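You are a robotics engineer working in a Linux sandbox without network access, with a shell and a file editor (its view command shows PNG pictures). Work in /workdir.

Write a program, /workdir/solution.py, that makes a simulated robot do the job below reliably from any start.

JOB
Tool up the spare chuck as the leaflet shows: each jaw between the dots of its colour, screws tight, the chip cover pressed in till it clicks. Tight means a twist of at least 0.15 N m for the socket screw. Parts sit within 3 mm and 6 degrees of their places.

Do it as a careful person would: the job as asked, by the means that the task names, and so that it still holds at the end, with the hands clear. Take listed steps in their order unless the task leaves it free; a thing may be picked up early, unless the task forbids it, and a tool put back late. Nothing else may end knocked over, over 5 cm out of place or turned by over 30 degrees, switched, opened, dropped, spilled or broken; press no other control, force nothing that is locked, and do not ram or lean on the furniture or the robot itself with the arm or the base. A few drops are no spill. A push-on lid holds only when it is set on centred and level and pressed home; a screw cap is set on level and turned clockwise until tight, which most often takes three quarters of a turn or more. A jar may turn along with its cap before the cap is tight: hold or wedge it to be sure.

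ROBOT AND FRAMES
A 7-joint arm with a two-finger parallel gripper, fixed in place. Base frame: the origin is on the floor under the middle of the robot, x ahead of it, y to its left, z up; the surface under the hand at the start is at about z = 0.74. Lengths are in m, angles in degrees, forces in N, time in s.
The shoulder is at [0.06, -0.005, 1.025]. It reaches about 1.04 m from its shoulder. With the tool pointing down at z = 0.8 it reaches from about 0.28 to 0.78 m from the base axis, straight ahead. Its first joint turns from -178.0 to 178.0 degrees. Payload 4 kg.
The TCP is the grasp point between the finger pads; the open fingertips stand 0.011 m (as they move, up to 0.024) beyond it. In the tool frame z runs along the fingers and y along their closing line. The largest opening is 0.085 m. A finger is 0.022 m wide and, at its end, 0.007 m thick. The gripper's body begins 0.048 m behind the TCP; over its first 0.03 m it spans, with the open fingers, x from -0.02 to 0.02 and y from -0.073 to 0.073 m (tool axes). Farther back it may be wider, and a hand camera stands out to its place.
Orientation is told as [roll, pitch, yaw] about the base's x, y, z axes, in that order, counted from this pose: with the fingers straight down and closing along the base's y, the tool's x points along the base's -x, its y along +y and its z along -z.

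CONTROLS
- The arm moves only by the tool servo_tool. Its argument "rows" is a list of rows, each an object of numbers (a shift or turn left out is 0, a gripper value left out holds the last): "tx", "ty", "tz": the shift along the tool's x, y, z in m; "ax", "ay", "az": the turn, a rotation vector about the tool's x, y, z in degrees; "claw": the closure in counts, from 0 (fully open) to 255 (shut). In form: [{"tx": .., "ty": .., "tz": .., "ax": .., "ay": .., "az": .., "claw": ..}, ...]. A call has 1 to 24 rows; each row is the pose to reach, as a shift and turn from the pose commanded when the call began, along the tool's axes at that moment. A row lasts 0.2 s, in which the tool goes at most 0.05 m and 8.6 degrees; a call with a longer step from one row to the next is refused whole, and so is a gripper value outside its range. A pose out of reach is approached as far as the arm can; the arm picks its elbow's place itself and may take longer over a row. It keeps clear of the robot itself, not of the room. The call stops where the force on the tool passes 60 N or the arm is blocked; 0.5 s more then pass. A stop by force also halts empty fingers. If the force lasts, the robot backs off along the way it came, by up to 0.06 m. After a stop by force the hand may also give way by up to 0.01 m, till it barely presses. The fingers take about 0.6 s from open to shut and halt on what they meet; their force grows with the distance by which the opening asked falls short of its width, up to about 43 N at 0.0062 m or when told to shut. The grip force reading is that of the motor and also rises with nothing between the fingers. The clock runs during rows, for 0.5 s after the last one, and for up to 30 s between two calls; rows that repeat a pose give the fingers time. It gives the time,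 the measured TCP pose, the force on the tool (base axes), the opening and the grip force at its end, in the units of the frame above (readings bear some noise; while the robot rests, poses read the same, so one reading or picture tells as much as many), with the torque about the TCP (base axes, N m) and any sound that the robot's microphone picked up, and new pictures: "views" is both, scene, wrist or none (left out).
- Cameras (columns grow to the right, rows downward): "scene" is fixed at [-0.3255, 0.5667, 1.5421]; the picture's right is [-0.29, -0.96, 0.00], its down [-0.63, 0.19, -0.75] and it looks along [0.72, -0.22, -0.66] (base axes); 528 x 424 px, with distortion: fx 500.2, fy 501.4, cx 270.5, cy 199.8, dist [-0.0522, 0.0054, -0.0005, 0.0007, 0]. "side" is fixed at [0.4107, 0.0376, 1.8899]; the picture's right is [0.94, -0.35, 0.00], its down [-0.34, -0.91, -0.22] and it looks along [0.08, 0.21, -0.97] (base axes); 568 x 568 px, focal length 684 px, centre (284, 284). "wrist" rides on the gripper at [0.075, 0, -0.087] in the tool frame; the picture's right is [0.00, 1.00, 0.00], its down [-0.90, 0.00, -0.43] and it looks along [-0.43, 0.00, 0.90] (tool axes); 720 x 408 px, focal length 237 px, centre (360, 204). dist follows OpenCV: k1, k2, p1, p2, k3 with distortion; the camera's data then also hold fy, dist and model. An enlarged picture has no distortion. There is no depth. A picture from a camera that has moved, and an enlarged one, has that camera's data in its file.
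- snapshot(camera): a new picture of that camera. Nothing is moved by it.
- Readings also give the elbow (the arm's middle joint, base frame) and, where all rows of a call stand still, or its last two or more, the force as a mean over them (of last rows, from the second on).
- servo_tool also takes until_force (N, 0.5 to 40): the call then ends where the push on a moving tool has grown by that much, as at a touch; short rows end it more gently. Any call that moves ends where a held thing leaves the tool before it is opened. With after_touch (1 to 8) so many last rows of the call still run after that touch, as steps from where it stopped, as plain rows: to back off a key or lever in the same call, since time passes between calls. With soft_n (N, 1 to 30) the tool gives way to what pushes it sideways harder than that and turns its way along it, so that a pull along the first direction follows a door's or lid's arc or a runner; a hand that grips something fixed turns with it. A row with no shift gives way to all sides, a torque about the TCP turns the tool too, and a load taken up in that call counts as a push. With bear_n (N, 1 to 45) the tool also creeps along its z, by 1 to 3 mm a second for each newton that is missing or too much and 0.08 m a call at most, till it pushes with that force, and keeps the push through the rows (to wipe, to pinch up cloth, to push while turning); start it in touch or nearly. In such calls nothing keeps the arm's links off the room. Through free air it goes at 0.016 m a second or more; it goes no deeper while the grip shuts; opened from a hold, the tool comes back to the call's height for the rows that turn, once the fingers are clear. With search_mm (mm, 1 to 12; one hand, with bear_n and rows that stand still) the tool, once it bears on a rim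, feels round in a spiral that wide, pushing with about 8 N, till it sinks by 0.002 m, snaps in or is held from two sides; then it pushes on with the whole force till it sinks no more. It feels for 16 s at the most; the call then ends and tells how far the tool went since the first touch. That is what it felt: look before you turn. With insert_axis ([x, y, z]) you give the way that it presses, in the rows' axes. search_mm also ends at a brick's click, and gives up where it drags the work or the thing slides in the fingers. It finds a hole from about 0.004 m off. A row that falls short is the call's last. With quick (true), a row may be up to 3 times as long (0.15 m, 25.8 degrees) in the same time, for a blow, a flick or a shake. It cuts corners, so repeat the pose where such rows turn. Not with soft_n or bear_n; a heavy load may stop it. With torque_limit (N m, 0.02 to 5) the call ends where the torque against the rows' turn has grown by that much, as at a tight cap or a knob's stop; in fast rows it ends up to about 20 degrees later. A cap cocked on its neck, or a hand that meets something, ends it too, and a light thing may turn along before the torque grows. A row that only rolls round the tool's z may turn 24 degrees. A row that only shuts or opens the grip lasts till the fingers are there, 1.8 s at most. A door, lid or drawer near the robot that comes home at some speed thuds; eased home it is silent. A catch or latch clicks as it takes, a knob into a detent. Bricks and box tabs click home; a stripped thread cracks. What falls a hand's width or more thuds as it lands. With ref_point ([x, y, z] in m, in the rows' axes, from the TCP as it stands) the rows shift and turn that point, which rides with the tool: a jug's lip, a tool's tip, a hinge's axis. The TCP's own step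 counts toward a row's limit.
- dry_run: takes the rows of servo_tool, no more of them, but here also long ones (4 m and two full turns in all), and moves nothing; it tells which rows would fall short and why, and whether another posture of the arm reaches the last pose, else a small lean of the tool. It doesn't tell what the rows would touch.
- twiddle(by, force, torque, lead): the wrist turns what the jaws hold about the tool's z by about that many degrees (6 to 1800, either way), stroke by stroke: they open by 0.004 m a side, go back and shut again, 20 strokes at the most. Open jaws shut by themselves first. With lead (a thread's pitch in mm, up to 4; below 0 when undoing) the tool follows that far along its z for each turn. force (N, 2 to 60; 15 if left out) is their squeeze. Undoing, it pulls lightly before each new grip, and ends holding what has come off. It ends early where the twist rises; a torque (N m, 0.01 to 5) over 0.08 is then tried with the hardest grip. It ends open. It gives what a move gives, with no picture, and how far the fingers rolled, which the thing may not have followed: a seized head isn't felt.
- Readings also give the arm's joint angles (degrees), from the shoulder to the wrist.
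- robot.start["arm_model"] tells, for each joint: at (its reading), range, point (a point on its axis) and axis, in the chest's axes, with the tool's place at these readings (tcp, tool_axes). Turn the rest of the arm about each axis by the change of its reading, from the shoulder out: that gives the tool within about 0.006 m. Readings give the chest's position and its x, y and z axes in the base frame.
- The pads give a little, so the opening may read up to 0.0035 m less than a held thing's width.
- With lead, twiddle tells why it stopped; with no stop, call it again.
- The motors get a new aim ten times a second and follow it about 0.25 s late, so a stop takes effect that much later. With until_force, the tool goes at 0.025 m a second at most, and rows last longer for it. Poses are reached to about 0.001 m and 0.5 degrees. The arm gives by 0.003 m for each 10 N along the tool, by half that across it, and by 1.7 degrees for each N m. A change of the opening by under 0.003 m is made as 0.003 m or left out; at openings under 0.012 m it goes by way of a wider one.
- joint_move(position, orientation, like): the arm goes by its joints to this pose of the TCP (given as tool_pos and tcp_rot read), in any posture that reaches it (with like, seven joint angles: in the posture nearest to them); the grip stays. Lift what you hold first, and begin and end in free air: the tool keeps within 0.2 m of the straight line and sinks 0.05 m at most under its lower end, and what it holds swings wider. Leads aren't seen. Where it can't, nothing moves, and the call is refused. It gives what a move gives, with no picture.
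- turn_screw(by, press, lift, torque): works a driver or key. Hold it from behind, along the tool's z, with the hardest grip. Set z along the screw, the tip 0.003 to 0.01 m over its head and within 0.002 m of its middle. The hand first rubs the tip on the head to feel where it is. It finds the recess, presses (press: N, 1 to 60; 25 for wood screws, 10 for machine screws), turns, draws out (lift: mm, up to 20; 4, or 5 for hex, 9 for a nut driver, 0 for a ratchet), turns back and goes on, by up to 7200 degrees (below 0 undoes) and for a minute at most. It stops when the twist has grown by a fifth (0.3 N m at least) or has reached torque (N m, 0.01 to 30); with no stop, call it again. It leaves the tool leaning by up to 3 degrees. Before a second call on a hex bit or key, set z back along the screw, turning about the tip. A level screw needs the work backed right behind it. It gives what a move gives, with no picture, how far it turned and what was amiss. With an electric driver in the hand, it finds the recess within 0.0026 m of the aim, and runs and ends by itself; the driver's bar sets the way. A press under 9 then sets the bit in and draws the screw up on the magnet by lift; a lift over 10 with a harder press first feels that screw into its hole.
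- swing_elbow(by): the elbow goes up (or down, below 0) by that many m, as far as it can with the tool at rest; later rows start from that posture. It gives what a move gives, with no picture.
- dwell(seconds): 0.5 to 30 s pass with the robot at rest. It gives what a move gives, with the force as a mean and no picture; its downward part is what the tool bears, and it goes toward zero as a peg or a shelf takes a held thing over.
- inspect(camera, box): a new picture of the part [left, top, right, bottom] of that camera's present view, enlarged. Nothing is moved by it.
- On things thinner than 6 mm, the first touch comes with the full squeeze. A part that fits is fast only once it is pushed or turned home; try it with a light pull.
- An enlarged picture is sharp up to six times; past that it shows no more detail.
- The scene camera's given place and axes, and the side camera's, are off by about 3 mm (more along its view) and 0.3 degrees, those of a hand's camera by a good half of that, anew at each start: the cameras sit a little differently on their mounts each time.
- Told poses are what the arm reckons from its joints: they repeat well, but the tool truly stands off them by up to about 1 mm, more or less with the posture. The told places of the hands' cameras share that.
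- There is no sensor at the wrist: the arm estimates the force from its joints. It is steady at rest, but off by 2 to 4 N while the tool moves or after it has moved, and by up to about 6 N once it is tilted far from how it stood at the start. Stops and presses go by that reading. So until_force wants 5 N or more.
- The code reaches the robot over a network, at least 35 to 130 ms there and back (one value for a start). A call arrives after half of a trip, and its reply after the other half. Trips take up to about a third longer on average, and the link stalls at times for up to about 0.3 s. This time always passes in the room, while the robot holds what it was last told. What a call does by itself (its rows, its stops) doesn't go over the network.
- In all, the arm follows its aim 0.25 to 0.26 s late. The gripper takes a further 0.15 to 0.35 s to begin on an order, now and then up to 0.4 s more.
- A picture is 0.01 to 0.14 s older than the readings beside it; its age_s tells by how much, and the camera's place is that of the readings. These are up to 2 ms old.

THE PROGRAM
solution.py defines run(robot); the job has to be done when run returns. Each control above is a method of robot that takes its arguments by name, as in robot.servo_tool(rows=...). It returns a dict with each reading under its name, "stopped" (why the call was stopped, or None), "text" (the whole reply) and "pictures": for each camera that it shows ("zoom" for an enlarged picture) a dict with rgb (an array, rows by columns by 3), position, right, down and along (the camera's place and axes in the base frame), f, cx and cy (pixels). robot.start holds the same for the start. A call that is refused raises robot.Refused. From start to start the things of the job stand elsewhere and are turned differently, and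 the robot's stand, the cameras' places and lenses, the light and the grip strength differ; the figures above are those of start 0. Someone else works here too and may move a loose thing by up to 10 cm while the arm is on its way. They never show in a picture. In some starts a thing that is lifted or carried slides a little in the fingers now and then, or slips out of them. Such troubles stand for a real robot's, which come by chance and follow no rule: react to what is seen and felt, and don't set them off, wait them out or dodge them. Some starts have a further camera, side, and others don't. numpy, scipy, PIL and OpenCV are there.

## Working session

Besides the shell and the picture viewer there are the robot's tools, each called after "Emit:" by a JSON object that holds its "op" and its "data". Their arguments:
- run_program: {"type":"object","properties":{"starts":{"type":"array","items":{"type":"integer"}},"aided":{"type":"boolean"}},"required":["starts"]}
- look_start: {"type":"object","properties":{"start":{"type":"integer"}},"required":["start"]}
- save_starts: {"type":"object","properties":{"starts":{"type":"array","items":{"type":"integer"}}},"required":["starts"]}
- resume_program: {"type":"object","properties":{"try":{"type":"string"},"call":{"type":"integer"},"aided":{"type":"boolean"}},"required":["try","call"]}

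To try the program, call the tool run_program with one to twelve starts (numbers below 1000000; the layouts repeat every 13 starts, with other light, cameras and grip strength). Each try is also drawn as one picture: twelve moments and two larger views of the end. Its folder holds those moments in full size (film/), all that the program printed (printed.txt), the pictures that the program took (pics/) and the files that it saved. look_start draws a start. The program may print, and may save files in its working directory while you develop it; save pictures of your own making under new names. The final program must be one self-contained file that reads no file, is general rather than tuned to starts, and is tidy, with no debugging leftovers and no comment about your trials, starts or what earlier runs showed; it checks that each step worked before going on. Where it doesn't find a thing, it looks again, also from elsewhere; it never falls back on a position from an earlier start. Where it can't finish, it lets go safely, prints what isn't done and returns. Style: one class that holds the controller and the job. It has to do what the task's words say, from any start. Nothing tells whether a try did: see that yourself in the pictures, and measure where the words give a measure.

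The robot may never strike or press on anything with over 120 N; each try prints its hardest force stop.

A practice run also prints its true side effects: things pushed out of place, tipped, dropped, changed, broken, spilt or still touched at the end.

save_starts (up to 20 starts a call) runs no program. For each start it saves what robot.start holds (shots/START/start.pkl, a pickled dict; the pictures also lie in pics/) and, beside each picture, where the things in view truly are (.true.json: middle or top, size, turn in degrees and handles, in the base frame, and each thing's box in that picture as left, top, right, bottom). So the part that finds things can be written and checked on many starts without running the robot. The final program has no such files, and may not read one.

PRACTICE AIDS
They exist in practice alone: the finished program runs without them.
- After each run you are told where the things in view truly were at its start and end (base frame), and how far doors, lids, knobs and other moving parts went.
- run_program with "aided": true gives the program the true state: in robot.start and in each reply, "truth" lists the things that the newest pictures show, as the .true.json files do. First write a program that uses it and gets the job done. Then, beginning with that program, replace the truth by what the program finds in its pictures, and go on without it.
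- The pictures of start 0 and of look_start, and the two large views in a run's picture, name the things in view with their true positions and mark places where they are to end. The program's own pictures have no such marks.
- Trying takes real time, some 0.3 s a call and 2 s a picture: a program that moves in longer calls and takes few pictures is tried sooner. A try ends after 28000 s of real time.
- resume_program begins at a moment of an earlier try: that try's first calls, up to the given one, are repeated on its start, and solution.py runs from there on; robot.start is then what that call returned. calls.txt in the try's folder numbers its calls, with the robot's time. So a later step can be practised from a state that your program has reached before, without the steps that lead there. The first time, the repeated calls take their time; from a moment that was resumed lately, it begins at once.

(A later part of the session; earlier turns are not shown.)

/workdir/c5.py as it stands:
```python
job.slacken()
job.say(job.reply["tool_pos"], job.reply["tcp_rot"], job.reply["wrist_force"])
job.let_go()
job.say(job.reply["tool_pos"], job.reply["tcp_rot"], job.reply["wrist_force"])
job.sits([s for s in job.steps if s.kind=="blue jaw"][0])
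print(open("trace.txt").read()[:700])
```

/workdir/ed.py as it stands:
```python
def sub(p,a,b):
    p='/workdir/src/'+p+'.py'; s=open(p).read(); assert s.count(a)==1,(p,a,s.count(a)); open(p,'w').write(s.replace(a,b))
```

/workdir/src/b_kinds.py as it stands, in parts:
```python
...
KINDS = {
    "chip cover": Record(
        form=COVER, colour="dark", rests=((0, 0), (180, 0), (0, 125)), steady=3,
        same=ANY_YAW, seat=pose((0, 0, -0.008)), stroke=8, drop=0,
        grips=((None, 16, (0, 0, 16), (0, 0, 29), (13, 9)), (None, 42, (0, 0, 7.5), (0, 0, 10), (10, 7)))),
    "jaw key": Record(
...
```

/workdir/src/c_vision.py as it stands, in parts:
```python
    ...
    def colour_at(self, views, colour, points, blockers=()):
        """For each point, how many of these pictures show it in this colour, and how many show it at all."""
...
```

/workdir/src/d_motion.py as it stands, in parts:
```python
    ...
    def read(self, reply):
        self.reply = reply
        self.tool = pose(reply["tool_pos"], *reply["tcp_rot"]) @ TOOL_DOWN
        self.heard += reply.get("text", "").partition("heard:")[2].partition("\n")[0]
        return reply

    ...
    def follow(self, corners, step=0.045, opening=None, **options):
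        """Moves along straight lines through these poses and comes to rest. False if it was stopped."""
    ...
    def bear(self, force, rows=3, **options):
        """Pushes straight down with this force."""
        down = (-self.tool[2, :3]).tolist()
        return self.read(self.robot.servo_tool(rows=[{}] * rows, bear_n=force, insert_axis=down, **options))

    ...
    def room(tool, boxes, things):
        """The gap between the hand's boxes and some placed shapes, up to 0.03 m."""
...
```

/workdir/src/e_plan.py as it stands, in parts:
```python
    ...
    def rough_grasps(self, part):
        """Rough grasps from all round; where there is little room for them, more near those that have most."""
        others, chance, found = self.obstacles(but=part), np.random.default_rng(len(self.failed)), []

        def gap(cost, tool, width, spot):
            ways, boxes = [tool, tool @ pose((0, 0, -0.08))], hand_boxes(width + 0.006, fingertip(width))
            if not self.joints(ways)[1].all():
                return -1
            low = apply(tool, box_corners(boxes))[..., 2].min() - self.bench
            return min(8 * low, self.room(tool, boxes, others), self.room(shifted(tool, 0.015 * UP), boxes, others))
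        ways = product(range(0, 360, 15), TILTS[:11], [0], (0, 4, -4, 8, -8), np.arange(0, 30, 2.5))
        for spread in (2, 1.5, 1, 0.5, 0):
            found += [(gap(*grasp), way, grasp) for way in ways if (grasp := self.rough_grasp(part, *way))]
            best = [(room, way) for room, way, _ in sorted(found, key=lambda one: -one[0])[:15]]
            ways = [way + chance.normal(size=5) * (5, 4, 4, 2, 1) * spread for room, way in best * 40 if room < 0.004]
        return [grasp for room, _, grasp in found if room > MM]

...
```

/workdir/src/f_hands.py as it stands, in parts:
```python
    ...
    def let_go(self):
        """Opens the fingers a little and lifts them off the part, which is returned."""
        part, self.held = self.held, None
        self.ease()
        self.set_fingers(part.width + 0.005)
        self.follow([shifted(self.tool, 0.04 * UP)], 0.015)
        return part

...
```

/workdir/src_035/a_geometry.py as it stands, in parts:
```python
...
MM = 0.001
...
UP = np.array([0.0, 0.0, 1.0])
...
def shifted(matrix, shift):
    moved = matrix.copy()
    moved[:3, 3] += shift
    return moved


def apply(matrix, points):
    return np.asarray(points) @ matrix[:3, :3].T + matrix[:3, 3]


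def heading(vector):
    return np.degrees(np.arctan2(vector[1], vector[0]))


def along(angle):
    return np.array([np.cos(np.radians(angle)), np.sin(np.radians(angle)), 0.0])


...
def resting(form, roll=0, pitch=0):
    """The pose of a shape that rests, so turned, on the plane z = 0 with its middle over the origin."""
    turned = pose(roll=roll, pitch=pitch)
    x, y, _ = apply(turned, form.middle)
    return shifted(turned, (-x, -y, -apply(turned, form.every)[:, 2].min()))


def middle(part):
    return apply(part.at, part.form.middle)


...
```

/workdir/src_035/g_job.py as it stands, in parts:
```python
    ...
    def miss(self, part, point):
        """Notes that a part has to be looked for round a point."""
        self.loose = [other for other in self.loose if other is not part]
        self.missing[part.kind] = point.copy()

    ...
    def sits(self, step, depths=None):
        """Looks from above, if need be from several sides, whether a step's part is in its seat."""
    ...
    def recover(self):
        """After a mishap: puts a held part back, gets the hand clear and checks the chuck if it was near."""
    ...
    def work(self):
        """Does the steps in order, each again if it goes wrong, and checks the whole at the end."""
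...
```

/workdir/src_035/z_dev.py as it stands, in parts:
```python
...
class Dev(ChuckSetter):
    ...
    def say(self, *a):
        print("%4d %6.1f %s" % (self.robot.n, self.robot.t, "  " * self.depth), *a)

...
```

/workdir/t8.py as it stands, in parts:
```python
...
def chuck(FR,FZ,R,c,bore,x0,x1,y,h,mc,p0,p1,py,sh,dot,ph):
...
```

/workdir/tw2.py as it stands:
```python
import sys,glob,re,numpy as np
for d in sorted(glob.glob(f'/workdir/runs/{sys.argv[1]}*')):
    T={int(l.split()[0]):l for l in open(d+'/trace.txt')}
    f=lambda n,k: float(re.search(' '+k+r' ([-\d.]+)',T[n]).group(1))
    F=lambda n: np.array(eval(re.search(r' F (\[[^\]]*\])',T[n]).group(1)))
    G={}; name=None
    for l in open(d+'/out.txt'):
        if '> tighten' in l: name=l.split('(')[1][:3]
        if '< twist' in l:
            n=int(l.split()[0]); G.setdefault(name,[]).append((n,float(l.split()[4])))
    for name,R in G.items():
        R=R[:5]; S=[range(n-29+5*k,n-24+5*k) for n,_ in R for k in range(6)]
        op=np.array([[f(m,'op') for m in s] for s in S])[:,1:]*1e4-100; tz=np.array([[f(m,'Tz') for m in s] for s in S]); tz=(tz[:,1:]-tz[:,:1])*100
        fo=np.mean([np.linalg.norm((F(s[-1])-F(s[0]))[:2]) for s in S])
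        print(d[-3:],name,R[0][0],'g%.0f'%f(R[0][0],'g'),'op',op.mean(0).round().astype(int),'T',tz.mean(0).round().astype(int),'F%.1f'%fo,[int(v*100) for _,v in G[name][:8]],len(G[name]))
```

Emit:
{"op": "resume_program", "data": {"try": "runs/039_start741", "call": 210}}

```text
start 741: the program ran to its end; ended at 317 s after 0 calls; force stops 0; side effects: blue top jaw is still touched; picture: runs/041_start741/film.png
truly, at the start (base frame, m): jaw key middle [0.259, 0.334, 0.748], turned 35.0 degrees; top jaw middle [0.32, 0.439, 0.758], turned 67.0 degrees; stop post middle [0.772, 0.071, 0.765], turned -73.0 degrees; jaw key middle [0.532, 0.49, 0.748], turned 172.0 degrees; top jaw middle [0.337, 0.628, 0.758], turned 34.0 degrees; stop post middle [0.51, 0.042, 0.765], turned 150.0 degrees; jaw key middle [0.319, 0.309, 0.748], turned 139.0 degrees; top jaw middle [0.288, 0.73, 0.758], turned 172.0 degrees; stop post middle [0.622, -0.013, 0.765], turned -53.0 degrees; socket screw middle [0.395, 0.216, 0.745], turned 88.0 degrees; socket screw middle [0.484, 0.232, 0.745], turned -83.0 degrees; socket screw middle [0.626, 0.057, 0.762], turned -45.0 degrees; chip cover middle [0.443, 0.562, 0.755], turned -66.0 degrees
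truly, at the end (base frame, m): jaw key middle [0.53, 0.389, 0.821], turned 45.0 degrees; top jaw middle [0.539, 0.398, 0.838], turned 45.0 degrees; stop post middle [0.772, 0.071, 0.765], turned -73.0 degrees; jaw key middle [0.464, 0.37, 0.821], turned 165.0 degrees; top jaw middle [0.451, 0.373, 0.838], turned 165.0 degrees; stop post middle [0.51, 0.042, 0.765], turned 150.0 degrees; jaw key middle [0.512, 0.322, 0.821], turned 105.0 degrees; top jaw middle [0.516, 0.309, 0.838], turned -75.0 degrees; stop post middle [0.622, -0.013, 0.765], turned -53.0 degrees; socket screw middle [0.395, 0.216, 0.745], turned 88.0 degrees; socket screw middle [0.484, 0.232, 0.745], turned -83.0 degrees; socket screw middle [0.626, 0.057, 0.762], turned -45.0 degrees; chip cover middle [0.502, 0.361, 0.817], turned -80.0 degrees; t-handle hex key middle [0.698, 0.268, 0.803], turned -26.0 degrees; hex key holder middle [0.698, 0.268, 0.76], turned -26.0 degrees; leaflet middle [0.631, 0.598, 0.873], turned -42.0 degrees
Traceback (most recent call last):
  File "solution.py", line 1840, in run
    job = Dev(Spy(robot))
  File "solution.py", line 306, in __init__
    tones = self.tones(robot.start["pictures"]["wrist"]).reshape(-1, 3)
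                       ~~~~~~~~~~~~~~~~~~~~~~~^^^^^^^^^
KeyError: 'wrist'
```

```bash
cd /workdir && cat > /tmp/e.py <<'EOF'
from ed import sub
sub('b_kinds', '''        tones = self.tones(robot.start["pictures"]["wrist"]).reshape(-1, 3)
        warmth = tones[:, 0] - tones[:, 1]
        self.wood = np.median(tones[warmth >= np.percentile(warmth, 80)], axis=0)  # the bench's tone
''', '''        self.wood = None  # the bench's tone in the pictures
''')
sub('d_motion', '''        scene = self.robot.start["pictures"]["scene"]
''', '''        scene, wrist = (self.robot.start["pictures"][camera] for camera in ("scene", "wrist"))
        tones = self.tones(wrist).reshape(-1, 3)
        warmth = tones[:, 0] - tones[:, 1]
        self.wood = np.median(tones[warmth >= np.percentile(warmth, 80)], axis=0)
''')
EOF
PYTHONPATH=/workdir python3 /tmp/e.py; python3 build.py dev state=runs/039_start741:210 vstate codefile=c5.py
```

```text
1851 lines
```

Emit:
{"op": "resume_program", "data": {"try": "runs/039_start741", "call": 210}}

```text
start 741: the program ran to its end; ended at 342 s after 13 calls; force stops 0; side effects: none; picture: runs/042_start741/film.png
truly, at the start (base frame, m): jaw key middle [0.259, 0.334, 0.748], turned 35.0 degrees; top jaw middle [0.32, 0.439, 0.758], turned 67.0 degrees; stop post middle [0.772, 0.071, 0.765], turned -73.0 degrees; jaw key middle [0.532, 0.49, 0.748], turned 172.0 degrees; top jaw middle [0.337, 0.628, 0.758], turned 34.0 degrees; stop post middle [0.51, 0.042, 0.765], turned 150.0 degrees; jaw key middle [0.319, 0.309, 0.748], turned 139.0 degrees; top jaw middle [0.288, 0.73, 0.758], turned 172.0 degrees; stop post middle [0.622, -0.013, 0.765], turned -53.0 degrees; socket screw middle [0.395, 0.216, 0.745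], turned 88.0 degrees; socket screw middle [0.484, 0.232, 0.745], turned -83.0 degrees; socket screw middle [0.626, 0.057, 0.762], turned -45.0 degrees; chip cover middle [0.443, 0.562, 0.755], turned -66.0 degrees
truly, at the end (base frame, m): top jaw middle [0.539, 0.398, 0.838], turned 45.0 degrees; stop post middle [0.772, 0.071, 0.765], turned -73.0 degrees; top jaw middle [0.45, 0.371, 0.84], turned 165.0 degrees; stop post middle [0.51, 0.042, 0.765], turned 150.0 degrees; top jaw middle [0.516, 0.309, 0.838], turned -75.0 degrees; stop post middle [0.622, -0.013, 0.765], turned -53.0 degrees; socket screw middle [0.395, 0.216, 0.745], turned 88.0 degrees; socket screw middle [0.484, 0.232, 0.745], turned -83.0 degrees; socket screw middle [0.626, 0.057, 0.762], turned -45.0 degrees; chip cover middle [0.502, 0.361, 0.817], turned -80.0 degrees; t-handle hex key middle [0.698, 0.268, 0.803], turned -26.0 degrees; leaflet middle [0.631, 0.598, 0.873], turned -42.0 degrees; hex key holder middle [0.698, 0.268, 0.76], turned -26.0 degrees; chuck parts holder middle [0.611, 0.115, 0.75], turned -45.0 degrees
END 223 341.9
```

```bash
cd /workdir && d=$(ls -d runs/04*_start741 | tail -1); cat $d/out.txt | cut -c1-200; cut -c1-300 $d/trace.txt
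```

```text
 211  318.6  [0.4597, 0.3697, 0.8546] [1.6, 0.0, -14.8] [-0.9, 12.1, 5.3]
 211  318.6  > let_go
 213  321.8  < let_go blue jaw@[0.3371 0.628  0.7578]/l0/s1.38 cpu 0.0
 213  321.8  [0.463, 0.3608, 0.8892] [0.6, -0.3, -15.3] [1.6, 0.0, -1.5]
 213  321.8  > sits jaw (blue)
 216  324.5    > shows jaw (blue) [view] None
 216  324.5      fit shows JAW share 0.24 mm [-0.52 -3.01  0.  ] deg [ 0.    0.   -0.27]
 216  324.5    < shows False cpu 0.0
 219  333.2    > shows jaw (blue) [view] None
 219  333.2      fit shows JAW share 0.21 mm [-0.27 -2.52 -0.  ] deg [ 0.    0.   -0.33]
 219  333.2    < shows False cpu 0.0
 223  341.9    > shows jaw (blue) [view] None
 223  341.9      fit shows JAW share 0.14 mm [-0.55 -2.99  0.  ] deg [0.   0.   0.56]
 223  341.9    < shows False cpu 0.0
 223  341.9  < sits False cpu 0.4
211 servo_tool {'rows': 8, 'soft_n': 3} t 318.6 [0.4597 0.3697 0.8546] [  1.6   0.  -14.8] F [-0.9, 12.1, 5.3] Tz 0.04 op 0.03 g 42.1  mean force: [-0.83, 12.18, 5.34] q [ 24  46 -34  82  27  58 103]
212 servo_tool {'rows': 1} t 320.4 [0.46   0.3693 0.8547] [  1.6   0.  -14.7] F [0.9, -1.0, 0.8] Tz -0.01 op 0.0355 g 0.0  mean force: [0.8, -0.17, 0.53] q [ 24  46 -34  82  27  58 103]
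213 servo_tool {'rows': 4} t 321.8 [0.463  0.3608 0.8892] [  0.6  -0.3 -15.3] F [1.6, 0.0, -1.5] Tz -0.11 op 0.0355 g 0.0   q [ 23  44 -34  80  26  64 104]
214 swing_elbow {'by': 0.3} t 323.2 [0.4621 0.3609 0.889 ] [  0.5  -0.3 -15.2] F [1.2, -0.1, 0.3] Tz 0.01 op 0.0355 g 0.0  out of reach, approached as far as 
END 223 341.9
211 servo_tool {'rows': 8, 'soft_n': 3} t 318.6 [0.4597 0.3697 0.8546] [  1.6   0.  -14.8] F [-0.9, 12.1, 5.3] Tz 0.04 op 0.03 g 42.1  mean force: [-0.83, 12.18, 5.34] q [ 24  46 -34  82  27  58 103]
212 servo_tool {'rows': 1} t 320.4 [0.46   0.3693 0.8547] [  1.6   0.  -14.7] F [0.9, -1.0, 0.8] Tz -0.01 op 0.0355 g 0.0  mean force: [0.8, -0.17, 0.53] q [ 24  46 -34  82  27  58 103]
213 servo_tool {'rows': 4} t 321.8 [0.463  0.3608 0.8892] [  0.6  -0.3 -15.3] F [1.6, 0.0, -1.5] Tz -0.11 op 0.0355 g 0.0   q [ 23  44 -34  80  26  64 104]
214 swing_elbow {'by': 0.3} t 323.2 [0.4621 0.3609 0.889 ] [  0.5  -0.3 -15.2] F [1.2, -0.1, 0.3] Tz 0.01 op 0.0355 g 0.0  out of reach, approached as far as the arm can: row 1 q [ 32  40 -17  80  12  61 114]
215 servo_tool {'rows': 4} t 324.5 [0.4612 0.3716 0.9384] [ -0.4   0.1 -15.2] F [1.4, 0.4, 1.1] Tz -0.05 op 0.0852 g 0.0  mean force: [1.43, 0.18, 1.17] q [ 33  39 -18  73  12  70 114]
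216 inspect {'camera': 'wrist', 'box': [270, 126, 449, 227]} t None [] [] F None Tz 0 op None g None   q []
217 servo_tool {'rows': 21} t 329.4 [0.4567 0.3793 0.9377] [   0.    -0.1 -177.6] F [2.0, -0.2, 2.0] Tz -0.03 op 0.0852 g 0.1   q [ 55  38  21  74 -13  70 -31]
218 servo_tool {'rows': 16} t 333.2 [0.4539 0.3843 0.937 ] [-0.1  0.  74.6] F [0.3, 0.2, -0.4] Tz -0.06 op 0.0852 g 0.1  mean force: [0.17, 0.19, -0.57] q [  69   43   48   75  -32   75 -127]
219 inspect {'camera': 'wrist', 'box': [269, 126, 449, 228]} t None [] [] F None Tz 0 op None g None   q []
220 swing_elbow {'by': 0.3} t 335.0 [0.4541 0.3841 0.9374] [-0.1 -0.1 74.6] F [2.8, -1.4, 0.1] Tz -0.03 op 0.0852 g 0.2  out of reach, approached as far as the arm can: row 1 q [  57   38   23   74  -15   70 -138]
221 servo_tool {'rows': 21} t 340.0 [0.4518 0.3675 0.9379] [   0.     0.2 -123.8] F [1.6, -0.4, 0.5] Tz -0.07 op 0.0852 g 0.0   q [ 34  37 -16  76  10  68   5]
222 servo_tool {'rows': 7} t 341.9 [0.4517 0.3639 0.9379] [  0.1   0.2 -85.3] F [1.1, -1.4, 3.0] Tz 0.01 op 0.0852 g 0.0  mean force: [1.52, -0.97, 2.31] q [ 28  38 -26  77  16  69  39]
223 inspect {'camera': 'wrist', 'box': [270, 127, 448, 228]} t None [] [] F None Tz 0 op None g None   q []
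```

```bash
cd /workdir && cat > /tmp/e.py <<'EOF'
from ed import sub
sub('d_motion', '''        """Lets the tool give way to a push from the side."""
        if norm(self.reply["wrist_force"][:2]) > 5:
            self.read(self.robot.servo_tool(rows=[{}] * 8, soft_n=3))
''', '''        """Gives way to a push from the side."""
        for _ in range(4):
            push = np.multiply(self.reply["wrist_force"], (1, 1, 0))
            if norm(push) < 4:
                return
            self.follow([shifted(self.tool, 0.45 * MM * push)])
''')
EOF
PYTHONPATH=/workdir python3 /tmp/e.py; python3 build.py dev state=runs/039_start741:210 vstate codefile=c5.py
```

```text
1854 lines
```

Emit:
{"op": "resume_program", "data": {"try": "runs/039_start741", "call": 210}}

```text
start 741: the program ran to its end; ended at 325 s after 8 calls; force stops 0; side effects: none; picture: runs/043_start741/film.png
truly, at the start (base frame, m): jaw key middle [0.259, 0.334, 0.748], turned 35.0 degrees; top jaw middle [0.32, 0.439, 0.758], turned 67.0 degrees; stop post middle [0.772, 0.071, 0.765], turned -73.0 degrees; jaw key middle [0.532, 0.49, 0.748], turned 172.0 degrees; top jaw middle [0.337, 0.628, 0.758], turned 34.0 degrees; stop post middle [0.51, 0.042, 0.765], turned 150.0 degrees; jaw key middle [0.319, 0.309, 0.748], turned 139.0 degrees; top jaw middle [0.288, 0.73, 0.758], turned 172.0 degrees; stop post middle [0.622, -0.013, 0.765], turned -53.0 degrees; socket screw middle [0.395, 0.216, 0.745], turned 88.0 degrees; socket screw middle [0.484, 0.232, 0.745], turned -83.0 degrees; socket screw middle [0.626, 0.057, 0.762], turned -45.0 degrees; chip cover middle [0.443, 0.562, 0.755], turned -66.0 degrees
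truly, at the end (base frame, m): top jaw middle [0.539, 0.398, 0.838], turned 45.0 degrees; stop post middle [0.772, 0.071, 0.765], turned -73.0 degrees; top jaw middle [0.451, 0.374, 0.838], turned 165.0 degrees; stop post middle [0.51, 0.042, 0.765], turned 150.0 degrees; top jaw middle [0.516, 0.309, 0.838], turned -75.0 degrees; stop post middle [0.622, -0.013, 0.765], turned -53.0 degrees; socket screw middle [0.395, 0.216, 0.745], turned 88.0 degrees; socket screw middle [0.484, 0.232, 0.745], turned -83.0 degrees; socket screw middle [0.626, 0.057, 0.762], turned -45.0 degrees; chip cover middle [0.502, 0.361, 0.817], turned -80.0 degrees; t-handle hex key middle [0.698, 0.268, 0.803], turned -26.0 degrees; leaflet middle [0.631, 0.598, 0.873], turned -42.0 degrees; hex key holder middle [0.698, 0.268, 0.76], turned -26.0 degrees; chuck parts holder middle [0.611, 0.115, 0.75], turned -45.0 degrees
END 218 325.0
```

```bash
cd /workdir && d=$(ls -d runs/04*_start741 | tail -1); grep -v servo_tool $d/out.txt | cut -c1-200; cut -c1-200 $d/trace.txt | head -8
cat > c6.py <<'EOF'
job.bear(10, 8)
job.say(job.reply["tool_pos"], job.reply["tcp_rot"], job.reply["wrist_force"])
job.let_go()
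job.say(job.reply["tool_pos"], job.reply["tcp_rot"], job.reply["wrist_force"])
job.sits([s for s in job.steps if s.kind=="blue jaw"][0])
EOF
python3 build.py dev state=runs/039_start741:209 vstate codefile=c6.py
```

```text
 212  318.4  [0.4599, 0.3708, 0.8542] [0.5, -0.2, -15.1] [-1.4, 3.6, 9.0]
 212  318.4  > let_go
 215  322.3  < let_go blue jaw@[0.3371 0.628  0.7578]/l0/s1.38 cpu 0.0
 215  322.3  [0.4608, 0.3673, 0.8922] [0.2, -0.4, -15.6] [0.6, -0.5, 0.2]
 215  322.3  > sits jaw (blue)
 218  325.0    > shows jaw (blue) [view] None
 218  325.0      fit shows JAW share 0.46 mm [-0.35 -0.27  0.  ] deg [0.   0.   0.11]
 218  325.0      colour 1.00
 218  325.0    < shows True cpu 0.0
 218  325.0  < sits True cpu 0.1
END 218 325.0
211 servo_tool {'rows': 2} t 317.4 [0.4599 0.3706 0.8543] [  0.7  -0.1 -15. ] F [-1.6, 5.0, 8.3] Tz 0.05 op 0.03 g 42.0   q [ 24  47 -33  81  27  60 102]
212 servo_tool {'rows': 2} t 318.4 [0.4599 0.3708 0.8542] [  0.5  -0.2 -15.1] F [-1.4, 3.6, 9.0] Tz 0.05 op 0.03 g 41.6   q [ 25  47 -33  81  27  60 102]
213 servo_tool {'rows': 2} t 319.4 [0.4599 0.3707 0.8543] [  0.6   0.  -15.1] F [-0.3, 4.4, 4.4] Tz 0.08 op 0.03 g 41.8   q [ 24  47 -33  81  27  60 102]
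214 servo_tool {'rows': 1} t 320.9 [0.46   0.3706 0.8542] [  0.6   0.  -15.1] F [1.8, 0.6, 1.6] Tz 0.05 op 0.0355 g 0.0  mean force: [1.7, 0.78, 1.69] q [ 24  47 -33  81  27  60 102]
215 servo_tool {'rows': 4} t 322.3 [0.4608 0.3673 0.8922] [  0.2  -0.4 -15.6] F [0.6, -0.5, 0.2] Tz -0.16 op 0.0355 g 0.0   q [ 24  44 -34  78  26  65 103]
216 swing_elbow {'by': 0.3} t 323.7 [0.4607 0.3674 0.8922] [  0.2  -0.4 -15.6] F [1.3, -2.3, 0.5] Tz -0.01 op 0.0355 g 0.0  out of reach, approached as far as the arm can: row 1 q [ 33  40 -17  79  13
217 servo_tool {'rows': 4} t 325.0 [0.4607 0.3716 0.938 ] [  0.1  -0.1 -15.2] F [0.1, -0.3, -0.4] Tz -0.04 op 0.0847 g 0.2  mean force: [0.23, -0.35, 0.26] q [ 33  38 -18  74  12  70 113]
218 inspect {'camera': 'wrist', 'box': [269, 126, 448, 228]} t None [] [] F None Tz 0 op None g None   q []
1854 lines
```

Emit:
{"op": "resume_program", "data": {"try": "runs/039_start741", "call": 208}}

```text
start 741: the program ran to its end; ended at 308 s after 8 calls; force stops 0; side effects: none; picture: runs/044_start741/film.png
truly, at the start (base frame, m): jaw key middle [0.259, 0.334, 0.748], turned 35.0 degrees; top jaw middle [0.32, 0.439, 0.758], turned 67.0 degrees; stop post middle [0.772, 0.071, 0.765], turned -73.0 degrees; jaw key middle [0.532, 0.49, 0.748], turned 172.0 degrees; top jaw middle [0.337, 0.628, 0.758], turned 34.0 degrees; stop post middle [0.51, 0.042, 0.765], turned 150.0 degrees; jaw key middle [0.319, 0.309, 0.748], turned 139.0 degrees; top jaw middle [0.288, 0.73, 0.758], turned 172.0 degrees; stop post middle [0.622, -0.013, 0.765], turned -53.0 degrees; socket screw middle [0.395, 0.216, 0.745], turned 88.0 degrees; socket screw middle [0.484, 0.232, 0.745], turned -83.0 degrees; socket screw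 middle [0.626, 0.057, 0.762], turned -45.0 degrees; chip cover middle [0.443, 0.562, 0.755], turned -66.0 degrees
truly, at the end (base frame, m): jaw key middle [0.53, 0.389, 0.821], turned 45.0 degrees; top jaw middle [0.539, 0.398, 0.838], turned 45.0 degrees; stop post middle [0.772, 0.071, 0.765], turned -73.0 degrees; jaw key middle [0.464, 0.371, 0.821], turned 165.0 degrees; top jaw middle [0.451, 0.374, 0.838], turned 165.0 degrees; stop post middle [0.51, 0.042, 0.765], turned 150.0 degrees; jaw key middle [0.512, 0.322, 0.821], turned 105.0 degrees; top jaw middle [0.516, 0.309, 0.838], turned -75.0 degrees; stop post middle [0.622, -0.013, 0.765], turned -53.0 degrees; socket screw middle [0.395, 0.216, 0.745], turned 88.0 degrees; socket screw middle [0.484, 0.232, 0.745], turned -83.0 degrees; socket screw middle [0.626, 0.057, 0.762], turned -45.0 degrees; chip cover middle [0.502, 0.361, 0.817], turned -80.0 degrees; t-handle hex key middle [0.698, 0.268, 0.803], turned -26.0 degrees; leaflet middle [0.631, 0.598, 0.873], turned -42.0 degrees; hex key holder middle [0.698, 0.268, 0.76], turned -26.0 degrees
END 217 308.1
```

```bash
cd /workdir && d=$(ls -d runs/04*_start741 | tail -1); grep -v servo_tool $d/out.txt | cut -c1-200; cut -c1-200 $d/trace.txt | head -5
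```

```text
 210  300.9  [0.4598, 0.3718, 0.8541] [0.3, -0.1, -14.9] [0.4, -1.3, 8.7]
 210  300.9  > let_go
 214  305.3  < let_go blue jaw@[0.3371 0.628  0.7578]/l0/s1.38 cpu 0.0
 214  305.3  [0.4596, 0.3715, 0.8952] [0.3, -0.2, -15.0] [2.1, -0.3, 0.4]
 214  305.3  > sits jaw (blue)
 217  308.1    > shows jaw (blue) [view] None
 217  308.1      fit shows JAW share 0.38 mm [-0.16 -0.25 -0.  ] deg [0.   0.   0.03]
 217  308.1      colour 1.00
 217  308.1    < shows True cpu 0.0
 217  308.1  < sits True cpu 0.1
END 217 308.1
210 servo_tool {'rows': 8, 'bear_n': 10} t 300.9 [0.4598 0.3718 0.8541] [  0.3  -0.1 -14.9] F [0.4, -1.3, 8.7] Tz 0.0 op 0.03 g 42.0  mean force: [0.86, -0.8, 6.2] q [ 25  47 -33  80  27  60 102]
211 servo_tool {'rows': 2} t 301.9 [0.4598 0.3718 0.8541] [  0.3  -0.1 -15. ] F [1.2, -0.4, 6.0] Tz 0.01 op 0.03 g 41.9   q [ 25  47 -33  80  27  60 102]
212 servo_tool {'rows': 2} t 302.8 [0.4597 0.3717 0.8545] [  0.3  -0.2 -15. ] F [1.5, -0.1, 2.0] Tz 0.02 op 0.03 g 41.2   q [ 25  47 -33  81  27  60 102]
213 servo_tool {'rows': 1} t 304.0 [0.4598 0.3719 0.8549] [  0.3  -0.2 -15. ] F [1.5, -0.2, 3.0] Tz 0.02 op 0.0355 g 0.1  mean force: [1.43, -0.15, 2.66] q [ 25  47 -33  81  27  60 102]
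214 servo_tool {'rows': 4} t 305.3 [0.4596 0.3715 0.8952] [  0.3  -0.2 -15. ] F [2.1, -0.3, 0.4] Tz -0.04 op 0.0355 g 0.0   q [ 24  44 -34  78  25  66 104]
```

```bash
cd /workdir && cat > c7.py <<'EOF'
job.steps = job.steps[:7]
job.miss(job.steps[6], middle(job.steps[6]))
job.recover()
job.work()
EOF
python3 build.py dev state=runs/039_start741:215 vstate bare notight codefile=c7.py
```

```text
1854 lines
```

Emit:
{"op": "resume_program", "data": {"try": "runs/039_start741", "call": 215}}

```text
start 741: the program ran to its end; ended at 557 s after 105 calls; force stops 0; side effects: none; picture: runs/045_start741/film.png
truly, at the start (base frame, m): jaw key middle [0.259, 0.334, 0.748], turned 35.0 degrees; top jaw middle [0.32, 0.439, 0.758], turned 67.0 degrees; stop post middle [0.772, 0.071, 0.765], turned -73.0 degrees; jaw key middle [0.532, 0.49, 0.748], turned 172.0 degrees; top jaw middle [0.337, 0.628, 0.758], turned 34.0 degrees; stop post middle [0.51, 0.042, 0.765], turned 150.0 degrees; jaw key middle [0.319, 0.309, 0.748], turned 139.0 degrees; top jaw middle [0.288, 0.73, 0.758], turned 172.0 degrees; stop post middle [0.622, -0.013, 0.765], turned -53.0 degrees; socket screw middle [0.395, 0.216, 0.745], turned 88.0 degrees; socket screw middle [0.484, 0.232, 0.745], turned -83.0 degrees; socket screw middle [0.626, 0.057, 0.762], turned -45.0 degrees; chip cover middle [0.443, 0.562, 0.755], turned -66.0 degrees
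truly, at the end (base frame, m): top jaw middle [0.539, 0.398, 0.838], turned 45.0 degrees; stop post middle [0.772, 0.071, 0.765], turned -73.0 degrees; top jaw middle [0.451, 0.374, 0.838], turned 165.0 degrees; stop post middle [0.51, 0.042, 0.765], turned 150.0 degrees; top jaw middle [0.516, 0.309, 0.838], turned -75.0 degrees; stop post middle [0.622, -0.013, 0.765], turned -53.0 degrees; socket screw middle [0.395, 0.216, 0.745], turned 88.0 degrees; socket screw middle [0.484, 0.232, 0.745], turned -83.0 degrees; socket screw middle [0.626, 0.057, 0.762], turned -45.0 degrees; chip cover middle [0.502, 0.361, 0.817], turned -80.0 degrees; t-handle hex key middle [0.698, 0.268, 0.803], turned -26.0 degrees; hex key holder middle [0.698, 0.268, 0.76], turned -26.0 degrees; leaflet middle [0.631, 0.598, 0.873], turned -42.0 degrees; chuck parts holder middle [0.611, 0.115, 0.75], turned -45.0 degrees
The chuck is tooled up.
END 320 557.1
```

```bash
cd /workdir && d=$(ls -d runs/04*_start741 | tail -1); grep -v "fit \|colour\|shows" $d/out.txt | cut -c1-200
```

```text
 215    0.0  > recover
 216  323.8    > audit
 232  350.2      > strays blue jaw [view, view, view, view, view, view]
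 232  350.2      < strays [blue jaw@[0.4502 0.3713 0.8392]/l7/s0.35] cpu 41.2
 232  350.2  > do jaw (blue)
 232  350.2    > choose jaw (blue)
 232  350.2      > search blue jaw [0.451  0.3742 0.8378]
 249  409.5        > strays blue jaw [view, view, view, view, view, view]
 249  409.5        < strays [blue jaw@[0.4502 0.3714 0.8389]/l7/s0.42] cpu 49.8
 249  409.5        > review [view, view, view, view, view, view]
 249  409.5        < review [screw@[0.3951 0.2164 0.7454]/l83/s1.26, screw@[0.4833 0.232  0.7454]/l83/s1.23] cpu 1.2
 249  409.5      > rescue blue jaw@[0.4502 0.3714 0.8389]/l7/s0.42
 249  409.5      < rescue plan(blue jaw@[0.4502 0.3714 0.8389]/l7/s0.42 cost 81 tilt 0 open 0.046 tool <[0.455  0.3701 0.8433] [180.   0. 165.]>) cpu 29.4
 249  409.5    < choose plan(blue jaw@[0.4502 0.3714 0.8389]/l7/s0.42 cost 81 tilt 0 open 0.046 tool <[0.455  0.3701 0.8433] [180.   0. 165.]>) cpu 81.0
 251  443.0    > grip plan(blue jaw@[0.4502 0.3714 0.8389]/l7/s0.42 cost 81 tilt 0 open 0.046 tool <[0.455  0.3701 0.8433] [180.   0. 165.]>)
 256  451.4    < grip <[0.2971 0.3476 0.7419] [ -7.4  -0.4 164.8]> cpu 0.0
 256  451.4    > set_down <[0.2971 0.3476 0.7419] [ -7.4  -0.4 164.8]>
 259  457.2      > let_go
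 261  460.0      < let_go blue jaw@[0.4502 0.3714 0.8389]/l7/s0.42 cpu 0.0
 261  460.0    > audit
 276  485.9      > strays blue jaw [view, view, view, view, view, view]
 276  485.9      < strays [] cpu 0.8
 276  485.9  > do jaw (blue)
 276  485.9    > choose jaw (blue)
 276  485.9      > search blue jaw [0.3092 0.342  0.7596]
 284  504.5        > review [view, view, view]
 284  504.5        < review [blue jaw@[0.3099 0.3425 0.7578]/l0/s1.33, screw@[0.3949 0.2157 0.7454]/l83/s1.26] cpu 1.4
 284  504.5    < choose plan(blue jaw@[0.3099 0.3425 0.7578]/l0/s1.33 cost 1 tilt 0 open 0.042 tool <[0.3185 0.34   0.774 ] [180.    0.  163.8]>) cpu 1.8
 286  507.5    > review [view]
 286  507.5    < review [blue jaw@[0.31   0.3428 0.7578]/l0/s1.45] cpu 0.4
 286  507.5    > grip plan(blue jaw@[0.31   0.3428 0.7578]/l0/s1.45 cost 1 tilt 0 open 0.042 tool <[0.3186 0.3403 0.774 ] [-180.     0.   163.6]>)
 292  516.6    < grip <[0.4385 0.3776 0.8198] [  0.    0.  164.8]> cpu 0.1
 292  516.6    > insert <[0.4385 0.3776 0.8198] [  0.    0.  164.8]>
 300  525.8    > let_go
 302  528.3    < let_go blue jaw@[0.3097 0.3428 0.7578]/l0/s1.45 cpu 0.0
 302  528.3    > sits jaw (blue)
 304  529.7    < sits True cpu 0.1
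 304  529.7  > audit
The chuck is tooled up.
END 320 557.1
```

```bash
cd /workdir && python3 tw2.py 039; python3 fails.py 039 | cut -c1-200 | head -60; cat src/a_geometry.py
```

```text
714 red 249 g30 op [21 29 29 20] T [13  8 -1 -9] F2.2 [18, 15, 9, 14, 10, 21] 6
714 yel 479 g31 op [23 31 28 18] T [ 14   5  -4 -10] F2.0 [11, 9, 21] 3
714 blu 648 g31 op [29 29 19 21] T [ 6  0 -1 21] F2.2 [18, 22] 2
717 red 347 g40 op [31 33 23 22] T [ 18   7 -11  30] F2.9 [29] 1
717 blu 421 g41 op [24 21 29 33] T [-10  30  24   3] F1.4 [30] 1
717 yel 495 g41 op [26 33 29 20] T [18 10 -4 -4] F2.3 [19, 15, 26] 3
730 red 259 g28 op [30 30 20 22] T [  8  -4 -11  17] F1.1 [18, 13, 17] 3
730 blu 394 g29 op [19 22 30 30] T [-4 19  7  0] F1.1 [19, 15, 21] 3
730 yel 530 g28 op [30 30 21 21] T [10  1 -6 19] F1.4 [15, 17, 24] 3
740 red 244 g30 op [19 28 30 23] T [ 14   8   0 -10] F2.0 [15, 13, 13, 20] 4
740 yel 412 g30 op [23 31 28 18] T [16 11 -2 -6] F2.8 [17, 12, 20] 3
740 blu 563 g29 op [14 27 31 27] T [ 8 22 11 -1] F2.2 [21] 1
742 red 253 g44 op [33 28 17 24] T [  2 -10  -6  18] F1.6 [9, 26] 2
742 yel 358 g44 op [29 33 23 15] T [31 14  6 23] F1.8 [31] 1
742 blu 432 g43 op [33 29 14 27] T [15  0 12 24] F1.0 [24] 1
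743 red 252 g31 op [33 27 16 23] T [11  4  1 24] F1.8 [24] 1
743 blu 325 g32 op [19 22 30 30] T [ 1 21 16  4] F1.2 [17, 24] 2
743 yel 430 g32 op [23 33 27 16] T [21  2 -2 -1] F1.4 [20] 1
744 red 245 g34 op [24 18 28 33] T [-6 24 15 -2] F1.7 [24] 1
744 yel 317 g34 op [16 28 33 24] T [20 24 14 -2] F2.4 [23] 1
744 blu 392 g34 op [17 28 33 24] T [23 20 12 -3] F1.9 [22] 1
746 red 253 g39 op [25 31 27 17] T [17 10 -3 -8] F1.9 [13, 16, 25] 3
746 yel 389 g39 op [26 31 27 17] T [13  5 -8  0] F1.9 [16, 7, 16] 3
746 blu 542 g39 op [26 17 26 31] T [-10   1  16   7] F1.2 [17, 22] 2
747 red 310 g31 op [27 33 24 15] T [20  4 -5  8] F1.0 [20] 1
747 yel 385 g31 op [22 33 30 21] T [23 11  4 -8] F2.2 [23] 1
747 blu 459 g30 op [33 26 18 26] T [ 2 -8  4 15] F3.1 [14, 21] 2
748 red 248 g30 op [32 28 18 25] T [ 5 -6 -5 11] F3.4 [10, 10, 12, 12, 12, 15] 6
748 yel 481 g30 op [29 32 23 18] T [ 12   1 -10  20] F2.7 [20] 1
748 blu 571 g30 op [31 30 18 24] T [ 8  2 -1 20] F2.4 [20, 19] 2
039_start714 searches []
     569 screw (blue): it slipped out of the fingers
     757 The chuck is tooled up.
     757 END 758 1248.4
039_start717 searches ['250']
     79 jaw key (blue): it slipped out of the fingers
     119 jaw key (blue): the fingers did not get hold of it
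     635 The chuck is tooled up.
     635 END 636 1231.5
039_start730 searches []
     62 jaw key (red): it is no longer where it was
     670 The chuck is tooled up.
     670 END 671 1137.2
039_start740 searches ['47']
     616 stop post (blue): it slipped out of the fingers
     701 The chuck is tooled up.
     701 END 702 1198.8
039_start741 searches ['64', '110', '210']
     222 jaw (blue): it does not sit in its place
     320,435,501 jaw key (blue): it was not found
     501 Not done: jaw key (blue), jaw (blue), screw (red), screw (yellow), screw (blue), stop post
     501 END 502 841.0
039_start742 searches ['49', '100']
     508 The chuck is tooled up.
     508 END 509 955.7
039_start743 searches []
     35 chip cover: it is no longer where it was
     507 The chuck is tooled up.
     507 END 508 936.9
039_start744 searches ['50']
     470 The chuck is tooled up.
     470 END 471 944.8
039_start745 searches []
     161,236,310 chip cover: it was not found
     310 Not done: chip cover, jaw key (red), jaw key (yellow), jaw key (blue), jaw (red), jaw (yel
     310 END 311 499.8
039_start746 searches ['76']
     649 The chuck is tooled up.
     649 END 650 1078.9
039_start747 searches []
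     63 jaw key (red): it slipped out of the fingers
     584 The chuck is tooled up.
     584 END 585 1098.0
039_start748 searches ['49']
     681 The chuck is tooled up.
     681 END 682 1195.1
"""Tools up the spare chuck: chip cover, jaw keys, top jaws, screws and stop posts.

Things are found with the wrist camera, by colour and by fitting the edges of their shapes.
Poses are 4 x 4 matrices in metres; shapes are written down in millimetres; angles are degrees.
"""
from itertools import permutations, product
from types import SimpleNamespace as Record

import cv2
import numpy as np
from numpy.linalg import inv, norm
from scipy.spatial import ConvexHull
from scipy.spatial.transform import Rotation

MM = 0.001
BENCH = 0.74
UP = np.array([0.0, 0.0, 1.0])


# ---------------------------------------------------------------- poses

def pose(at=(0, 0, 0), roll=0, pitch=0, yaw=0):
    matrix = np.eye(4)
    matrix[:3, :3] = Rotation.from_euler("xyz", (roll, pitch, yaw), degrees=True).as_matrix()
    matrix[:3, 3] = at
    return matrix


def twisted(shift, turn):
    """The pose of a shift and a rotation vector."""
    matrix = np.eye(4)
    matrix[:3, :3] = Rotation.from_rotvec(turn, degrees=True).as_matrix()
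    matrix[:3, 3] = shift
    return matrix


def turn_of(matrix):
    return Rotation.from_matrix(matrix[:3, :3]).as_rotvec(degrees=True)


def shifted(matrix, shift):
    moved = matrix.copy()
    moved[:3, 3] += shift
    return moved


def apply(matrix, points):
    return np.asarray(points) @ matrix[:3, :3].T + matrix[:3, 3]


def heading(vector):
    return np.degrees(np.arctan2(vector[1], vector[0]))


def along(angle):
    return np.array([np.cos(np.radians(angle)), np.sin(np.radians(angle)), 0.0])


def wrapped(angle):
    return (angle + 180) % 360 - 180


def lean(matrix):
    """The angle between a frame's z axis and the vertical."""
    return np.degrees(np.arccos(min(1.0, abs(matrix[2, 2]))))


# ---------------------------------------------------------------- shapes

def circle(radius, x=0, y=0, sides=24):
    angles = np.arange(sides) * 2 * np.pi / sides
    return np.c_[np.cos(angles), np.sin(angles)] * radius / np.cos(np.pi / sides) ** 0.7 + (x, y)


def oblong(x0, x1, half):
    return np.array([(x0, -half), (x1, -half), (x1, half), (x0, half)], float)


def ring(outline, z):
    return np.c_[outline, np.full(len(outline), z)]


def prism(outline, z0, z1, chamfer=0):
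    """The corners of an upright prism over a convex, anticlockwise outline."""
    sides = np.roll(outline, -1, 0) - outline
    after = sides[:, ::-1] * (-1, 1) / norm(sides, axis=1)[:, None]
    before = np.roll(after, 1, 0)
    inner = outline + chamfer * (before + after) / (1 + (before * after).sum(1))[:, None]
    return np.vstack([ring(inner, z0), ring(outline, z0 + chamfer),
                      ring(outline, z1 - chamfer), ring(inner, z1)])


def shape(solids, marks=(), spacing=2.0):
    """A union of convex solids with flat marks on upward faces: its planes and points along its edges."""
    hulls = [ConvexHull(solid * MM) for solid in solids]
    planes = [np.unique(hull.equations.round(7), axis=0) for hull in hulls]
    edges = [(a * MM, b * MM, UP, UP, -1) for mark in marks for a, b in zip(mark, np.roll(mark, 1, 0))]
    for index, hull in enumerate(hulls):
        for face, (corners, neighbours) in enumerate(zip(hull.simplices, hull.neighbors)):
            for opposite, other in enumerate(neighbours):
                left, right = hull.equations[[face, other], :3]
                if other > face and left @ right < 0.9999:
                    edges.append((*hull.points[np.delete(corners, opposite)], left, right, index))
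    rows = []
    for a, b, left, right, index in edges:
        length = norm(b - a)
        count = max(1, round(length / (spacing * MM)))
        if length > 0.7 * MM and (length > 1.5 * MM or left @ right < 0.9 or index < 0):
            rows += [np.r_[a + (b - a) * (k + 0.5) / count, (b - a) / length, left, right, index]
                     for k in range(count)]
    rows = np.array(rows)
    for index, faces in enumerate(planes):
        height = rows[:, :3] @ faces[:, :3].T + faces[:, 3]
        buried = (height.max(1) < 1e-5) & ((height > -1e-5).sum(1) < 2)
        rows = rows[~(buried & (rows[:, 12] >= 0) & (rows[:, 12] != index))]
    corners = [hull.points[hull.vertices] for hull in hulls]
    every = np.vstack(corners)
    centre = (every.min(0) + every.max(0)) / 2
    return Record(points=rows[:, :3], tangents=rows[:, 3:6], left=rows[:, 6:9], right=rows[:, 9:12],
                  crease=((rows[:, 6:9] * rows[:, 9:12]).sum(1) < 0.9) | (rows[:, 12] < 0),
                  planes=planes, corners=corners, every=every, middle=centre,
                  radius=norm(every - centre, axis=1).max())


def distance(form, points):
    """How far points (in the shape's frame) lie outside a shape; below zero inside it."""
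    return np.min([(points @ faces[:, :3].T + faces[:, 3]).max(1) for faces in form.planes], axis=0)


def free_way(form, eyes, points, margin=0.0):
    """The share of each line from eye to point that lies before the shape, grown by the margin (in its frame)."""
    share = np.ones(len(points))
    for faces in form.planes:
        start = eyes @ faces[:, :3].T + faces[:, 3] - margin
        rate = (points - eyes) @ faces[:, :3].T
        rate[np.abs(rate) < 1e-12] = 1e-12
        when = -start / rate
        enter, leave = np.where(rate < 0, when, 0).max(1), np.where(rate >= 0, when, 1).min(1)
        share = np.where(enter < np.minimum(leave, share), enter, share)
    return share


def upper_side(form, at):
    """Points spread over what is seen of a placed shape from straight above, short of its rim."""
    corners = apply(at, form.every)
    (x0, y0, low), (x1, y1, high) = corners.min(0), corners.max(0) + (0, 0, MM)
    tops = np.array(list(product(np.linspace(x0, x1, 18), np.linspace(y0, y1, 18), [high])))
    fall = (low - high) * UP
    share = free_way(form, apply(inv(at), tops), apply(inv(at), tops + fall), -0.8 * MM)
    return (tops + share[:, None] * fall)[share < 1] + 0.8 * MM * UP


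def resting(form, roll=0, pitch=0):
    """The pose of a shape that rests, so turned, on the plane z = 0 with its middle over the origin."""
    turned = pose(roll=roll, pitch=pitch)
    x, y, _ = apply(turned, form.middle)
    return shifted(turned, (-x, -y, -apply(turned, form.every)[:, 2].min()))


def middle(part):
    return apply(part.at, part.form.middle)


def clash(part, other):
    """Whether two supposed parts stand in each other's way, so that only one can be real."""
    apart = norm(middle(part) - middle(other))
    if apart < 0.012 + 0.014 * (part.form is KEY and other.form is POST):
        return True
    return apart < 0.07 and distance(other.form, apply(inv(other.at) @ part.at, part.form.points)).min() < -2 * MM


def chuck_shape():
    solids = [prism(circle(100, sides=48), -70, -58), prism(circle(79.5, sides=48), -60, 0, 1)]
    marks = [ring(circle(18.9), 0)]
    for angle in (0, 120, 240):
        station = pose(yaw=angle)
        solids.append(apply(station, prism(oblong(24, 81.8, 15), -8, 10)))
        marks += [apply(station, mark) for mark in (
            ring(oblong(32.9, 47.1, 11), 10), ring(circle(4.7, 66, 0, 12), 10),
            ring(circle(6.5, 64, 25, 16), 0), ring(circle(6.5, 64, -25, 16), 0),
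            ring(circle(5.7, *60 * along(60)[:2], 16), 0))]
    return shape(solids, marks, spacing=4)


def jaw_shape():
    def outline(back):
        return np.array([(-40, -5), (-35, -15), (back, -15), (back, 15), (-35, 15), (-40, 5)])
    return shape([prism(outline(14), 0, 18, 0.7), prism(outline(-16), 0, 36, 0.7)], [ring(circle(5.1, sides=16), 18)])


HOLDER_HOLES = [(x, y) for x in (-52, 0, 52) for y in (-30, 30)]
CHUCK = chuck_shape()
HOLDER = shape([prism(oblong(-75, 75, 52), 0, 20)], [ring(circle(5.3, x, y, 10), 20) for x, y in HOLDER_HOLES], 5)
HEX_KEY = shape([prism(oblong(-45, 45, 40), 0, 40), prism(circle(3.5, sides=6), 40, 102),
                 apply(pose((0, 0, 111), pitch=90), prism(circle(9, sides=12), -38, 38))], spacing=4)
LEAFLET = shape([np.array([(x, y, z) for x in (-210, 210) for y, z in ((0, 0), (134, 265), (193, 0))], float)],
                spacing=10)
COVER = shape([prism(circle(18, sides=32), 0, 8), prism(circle(21, sides=32), 7.2, 10.5, 0.8),
               prism(circle(8), 8, 30, 1.4)])
KEY = shape([prism(oblong(-6, 6, 10), 0, 16, 0.95)], spacing=1.5)
JAW = jaw_shape()
SCREW = shape([prism(circle(3.7, sides=16), 0, 27, 1.2), prism(circle(6.5), 25, 33, 0.4)],
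              [ring(circle(3.6, sides=12), 33)])
POST = shape([prism(circle(5), 0, 14, 0.8), prism(circle(8), 12, 51, 1)])
```

```bash
cd /workdir && python3 build.py final && awk 'length>120{print FILENAME": "FNR": "length": "$0}' src/[a-g]*.py; python3 - <<'EOF'
import ast,re
s=open('/workdir/solution.py').read(); t=ast.parse(s)
names=[n.name for n in ast.walk(t) if isinstance(n,ast.FunctionDef)]+[x.id for n in t.body if isinstance(n,ast.Assign) for tg in n.targets for x in ast.walk(tg) if isinstance(x,ast.Name)]
for n in set(names):
    c=len(re.findall(r'\b'+n+r'\b',s))
    if c<2: print('unused',n)
for f in ast.walk(t):
    if isinstance(f,ast.FunctionDef):
        st={x.id for x in ast.walk(f) if isinstance(x,ast.Name) and isinstance(x.ctx,ast.Store)}|{a.arg for a in f.args.args}
        ld={x.id for x in ast.walk(f) if isinstance(x,ast.Name) and isinstance(x.ctx,ast.Load)}
        if st-ld-{'_'}: print(f.name,st-ld-{'_'})
        if not ast.get_docstring(f): print('nodoc',f.name,end='; ')
EOF
```

```text
1663 lines
src/c_vision.py: 251: 122:                 guesses = sorted(guesses, key=lambda at: self.colour_at(views, "orange", apply(at, handle))[0].sum())[-1:]
src/c_vision.py: 267: 121:         spots = [np.r_[self.shoulder[:2], self.bench] + radius * along(heading(self.chuck[:3, 3] - self.shoulder) + turn)
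src/d_motion.py: 137: 121:                 if min(self.room(tool, boxes, things) for tool in legs) < min(0.004, self.room(end, boxes, things) - MM):
src/f_hands.py: 130: 121:         self.follow([shifted(self.tool, ((place - self.tool @ self.held.hold)[2, 3] + drop) * UP)], 0.004, until_force=8)
src/f_hands.py: 178: 122:         if part.rough or min(abs(resting(part.form, *rest)[2, 2] - place[2, 2]) for rest in KINDS[part.kind].rests) > 0.1:
unused __init__
nodoc pose; nodoc turn_of; nodoc shifted; nodoc apply; nodoc heading; nodoc along; nodoc wrapped; nodoc circle; nodoc oblong; nodoc ring; nodoc middle; nodoc chuck_shape; nodoc jaw_shape; nodoc claw; nodoc box_corners; nodoc run; nodoc outline; nodoc __init__; nodoc eye; nodoc project; nodoc holder_hole; nodoc read; nodoc set_fingers; nodoc picture; nodoc on_chuck; nodoc fitted; nodoc stock; nodoc do; nodoc merit; nodoc gone; gap {'cost', 'spot'}
nodoc gap; nodoc merit; nodoc leads_on; 
```

```bash
cd /workdir && cat > /tmp/e.py <<'EOF'
from ed import sub
sub('c_vision', '''                guesses = sorted(guesses, key=lambda at: self.colour_at(views, "orange", apply(at, handle))[0].sum())[-1:]
''', '''                guesses.sort(key=lambda at: self.colour_at(views, "orange", apply(at, handle))[0].sum())
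                guesses = guesses[-1:]
''')
sub('c_vision', '''        spots = [np.r_[self.shoulder[:2], self.bench] + radius * along(heading(self.chuck[:3, 3] - self.shoulder) + turn)
''', '''        foot, centre = np.r_[self.shoulder[:2], self.bench], heading(self.chuck[:3, 3] - self.shoulder)
        spots = [foot + radius * along(centre + turn)
''')
sub('d_motion', '''                if min(self.room(tool, boxes, things) for tool in legs) < min(0.004, self.room(end, boxes, things) - MM):
''', '''                least = min(0.004, self.room(end, boxes, things) - MM)
                if any(self.room(tool, boxes, things) < least for tool in legs):
''')
sub('f_hands', '''        self.follow([shifted(self.tool, ((place - self.tool @ self.held.hold)[2, 3] + drop) * UP)], 0.004, until_force=8)
''', '''        height = (self.tool @ self.held.hold - place)[2, 3]
        self.follow([shifted(self.tool, (drop - height) * UP)], 0.004, until_force=8)
''')
sub('f_hands', '''        if part.rough or min(abs(resting(part.form, *rest)[2, 2] - place[2, 2]) for rest in KINDS[part.kind].rests) > 0.1:
''', '''        topples = all(abs(resting(part.form, *rest)[2, 2] - place[2, 2]) > 0.1 for rest in KINDS[part.kind].rests)
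        if part.rough or topples:
''')
sub('e_plan', '''        def gap(cost, tool, width, spot):
''', '''        def gap(tool, width):
''')
sub('e_plan', '''            found += [(gap(*grasp), way, grasp) for''', '''            found += [(gap(*grasp[1:3]), way, grasp) for''')
EOF
PYTHONPATH=/workdir python3 /tmp/e.py; python3 build.py final; awk 'length>120{print FILENAME": "FNR": "length": "$0}' src/[a-g]*.py
```

```text
1668 lines
```

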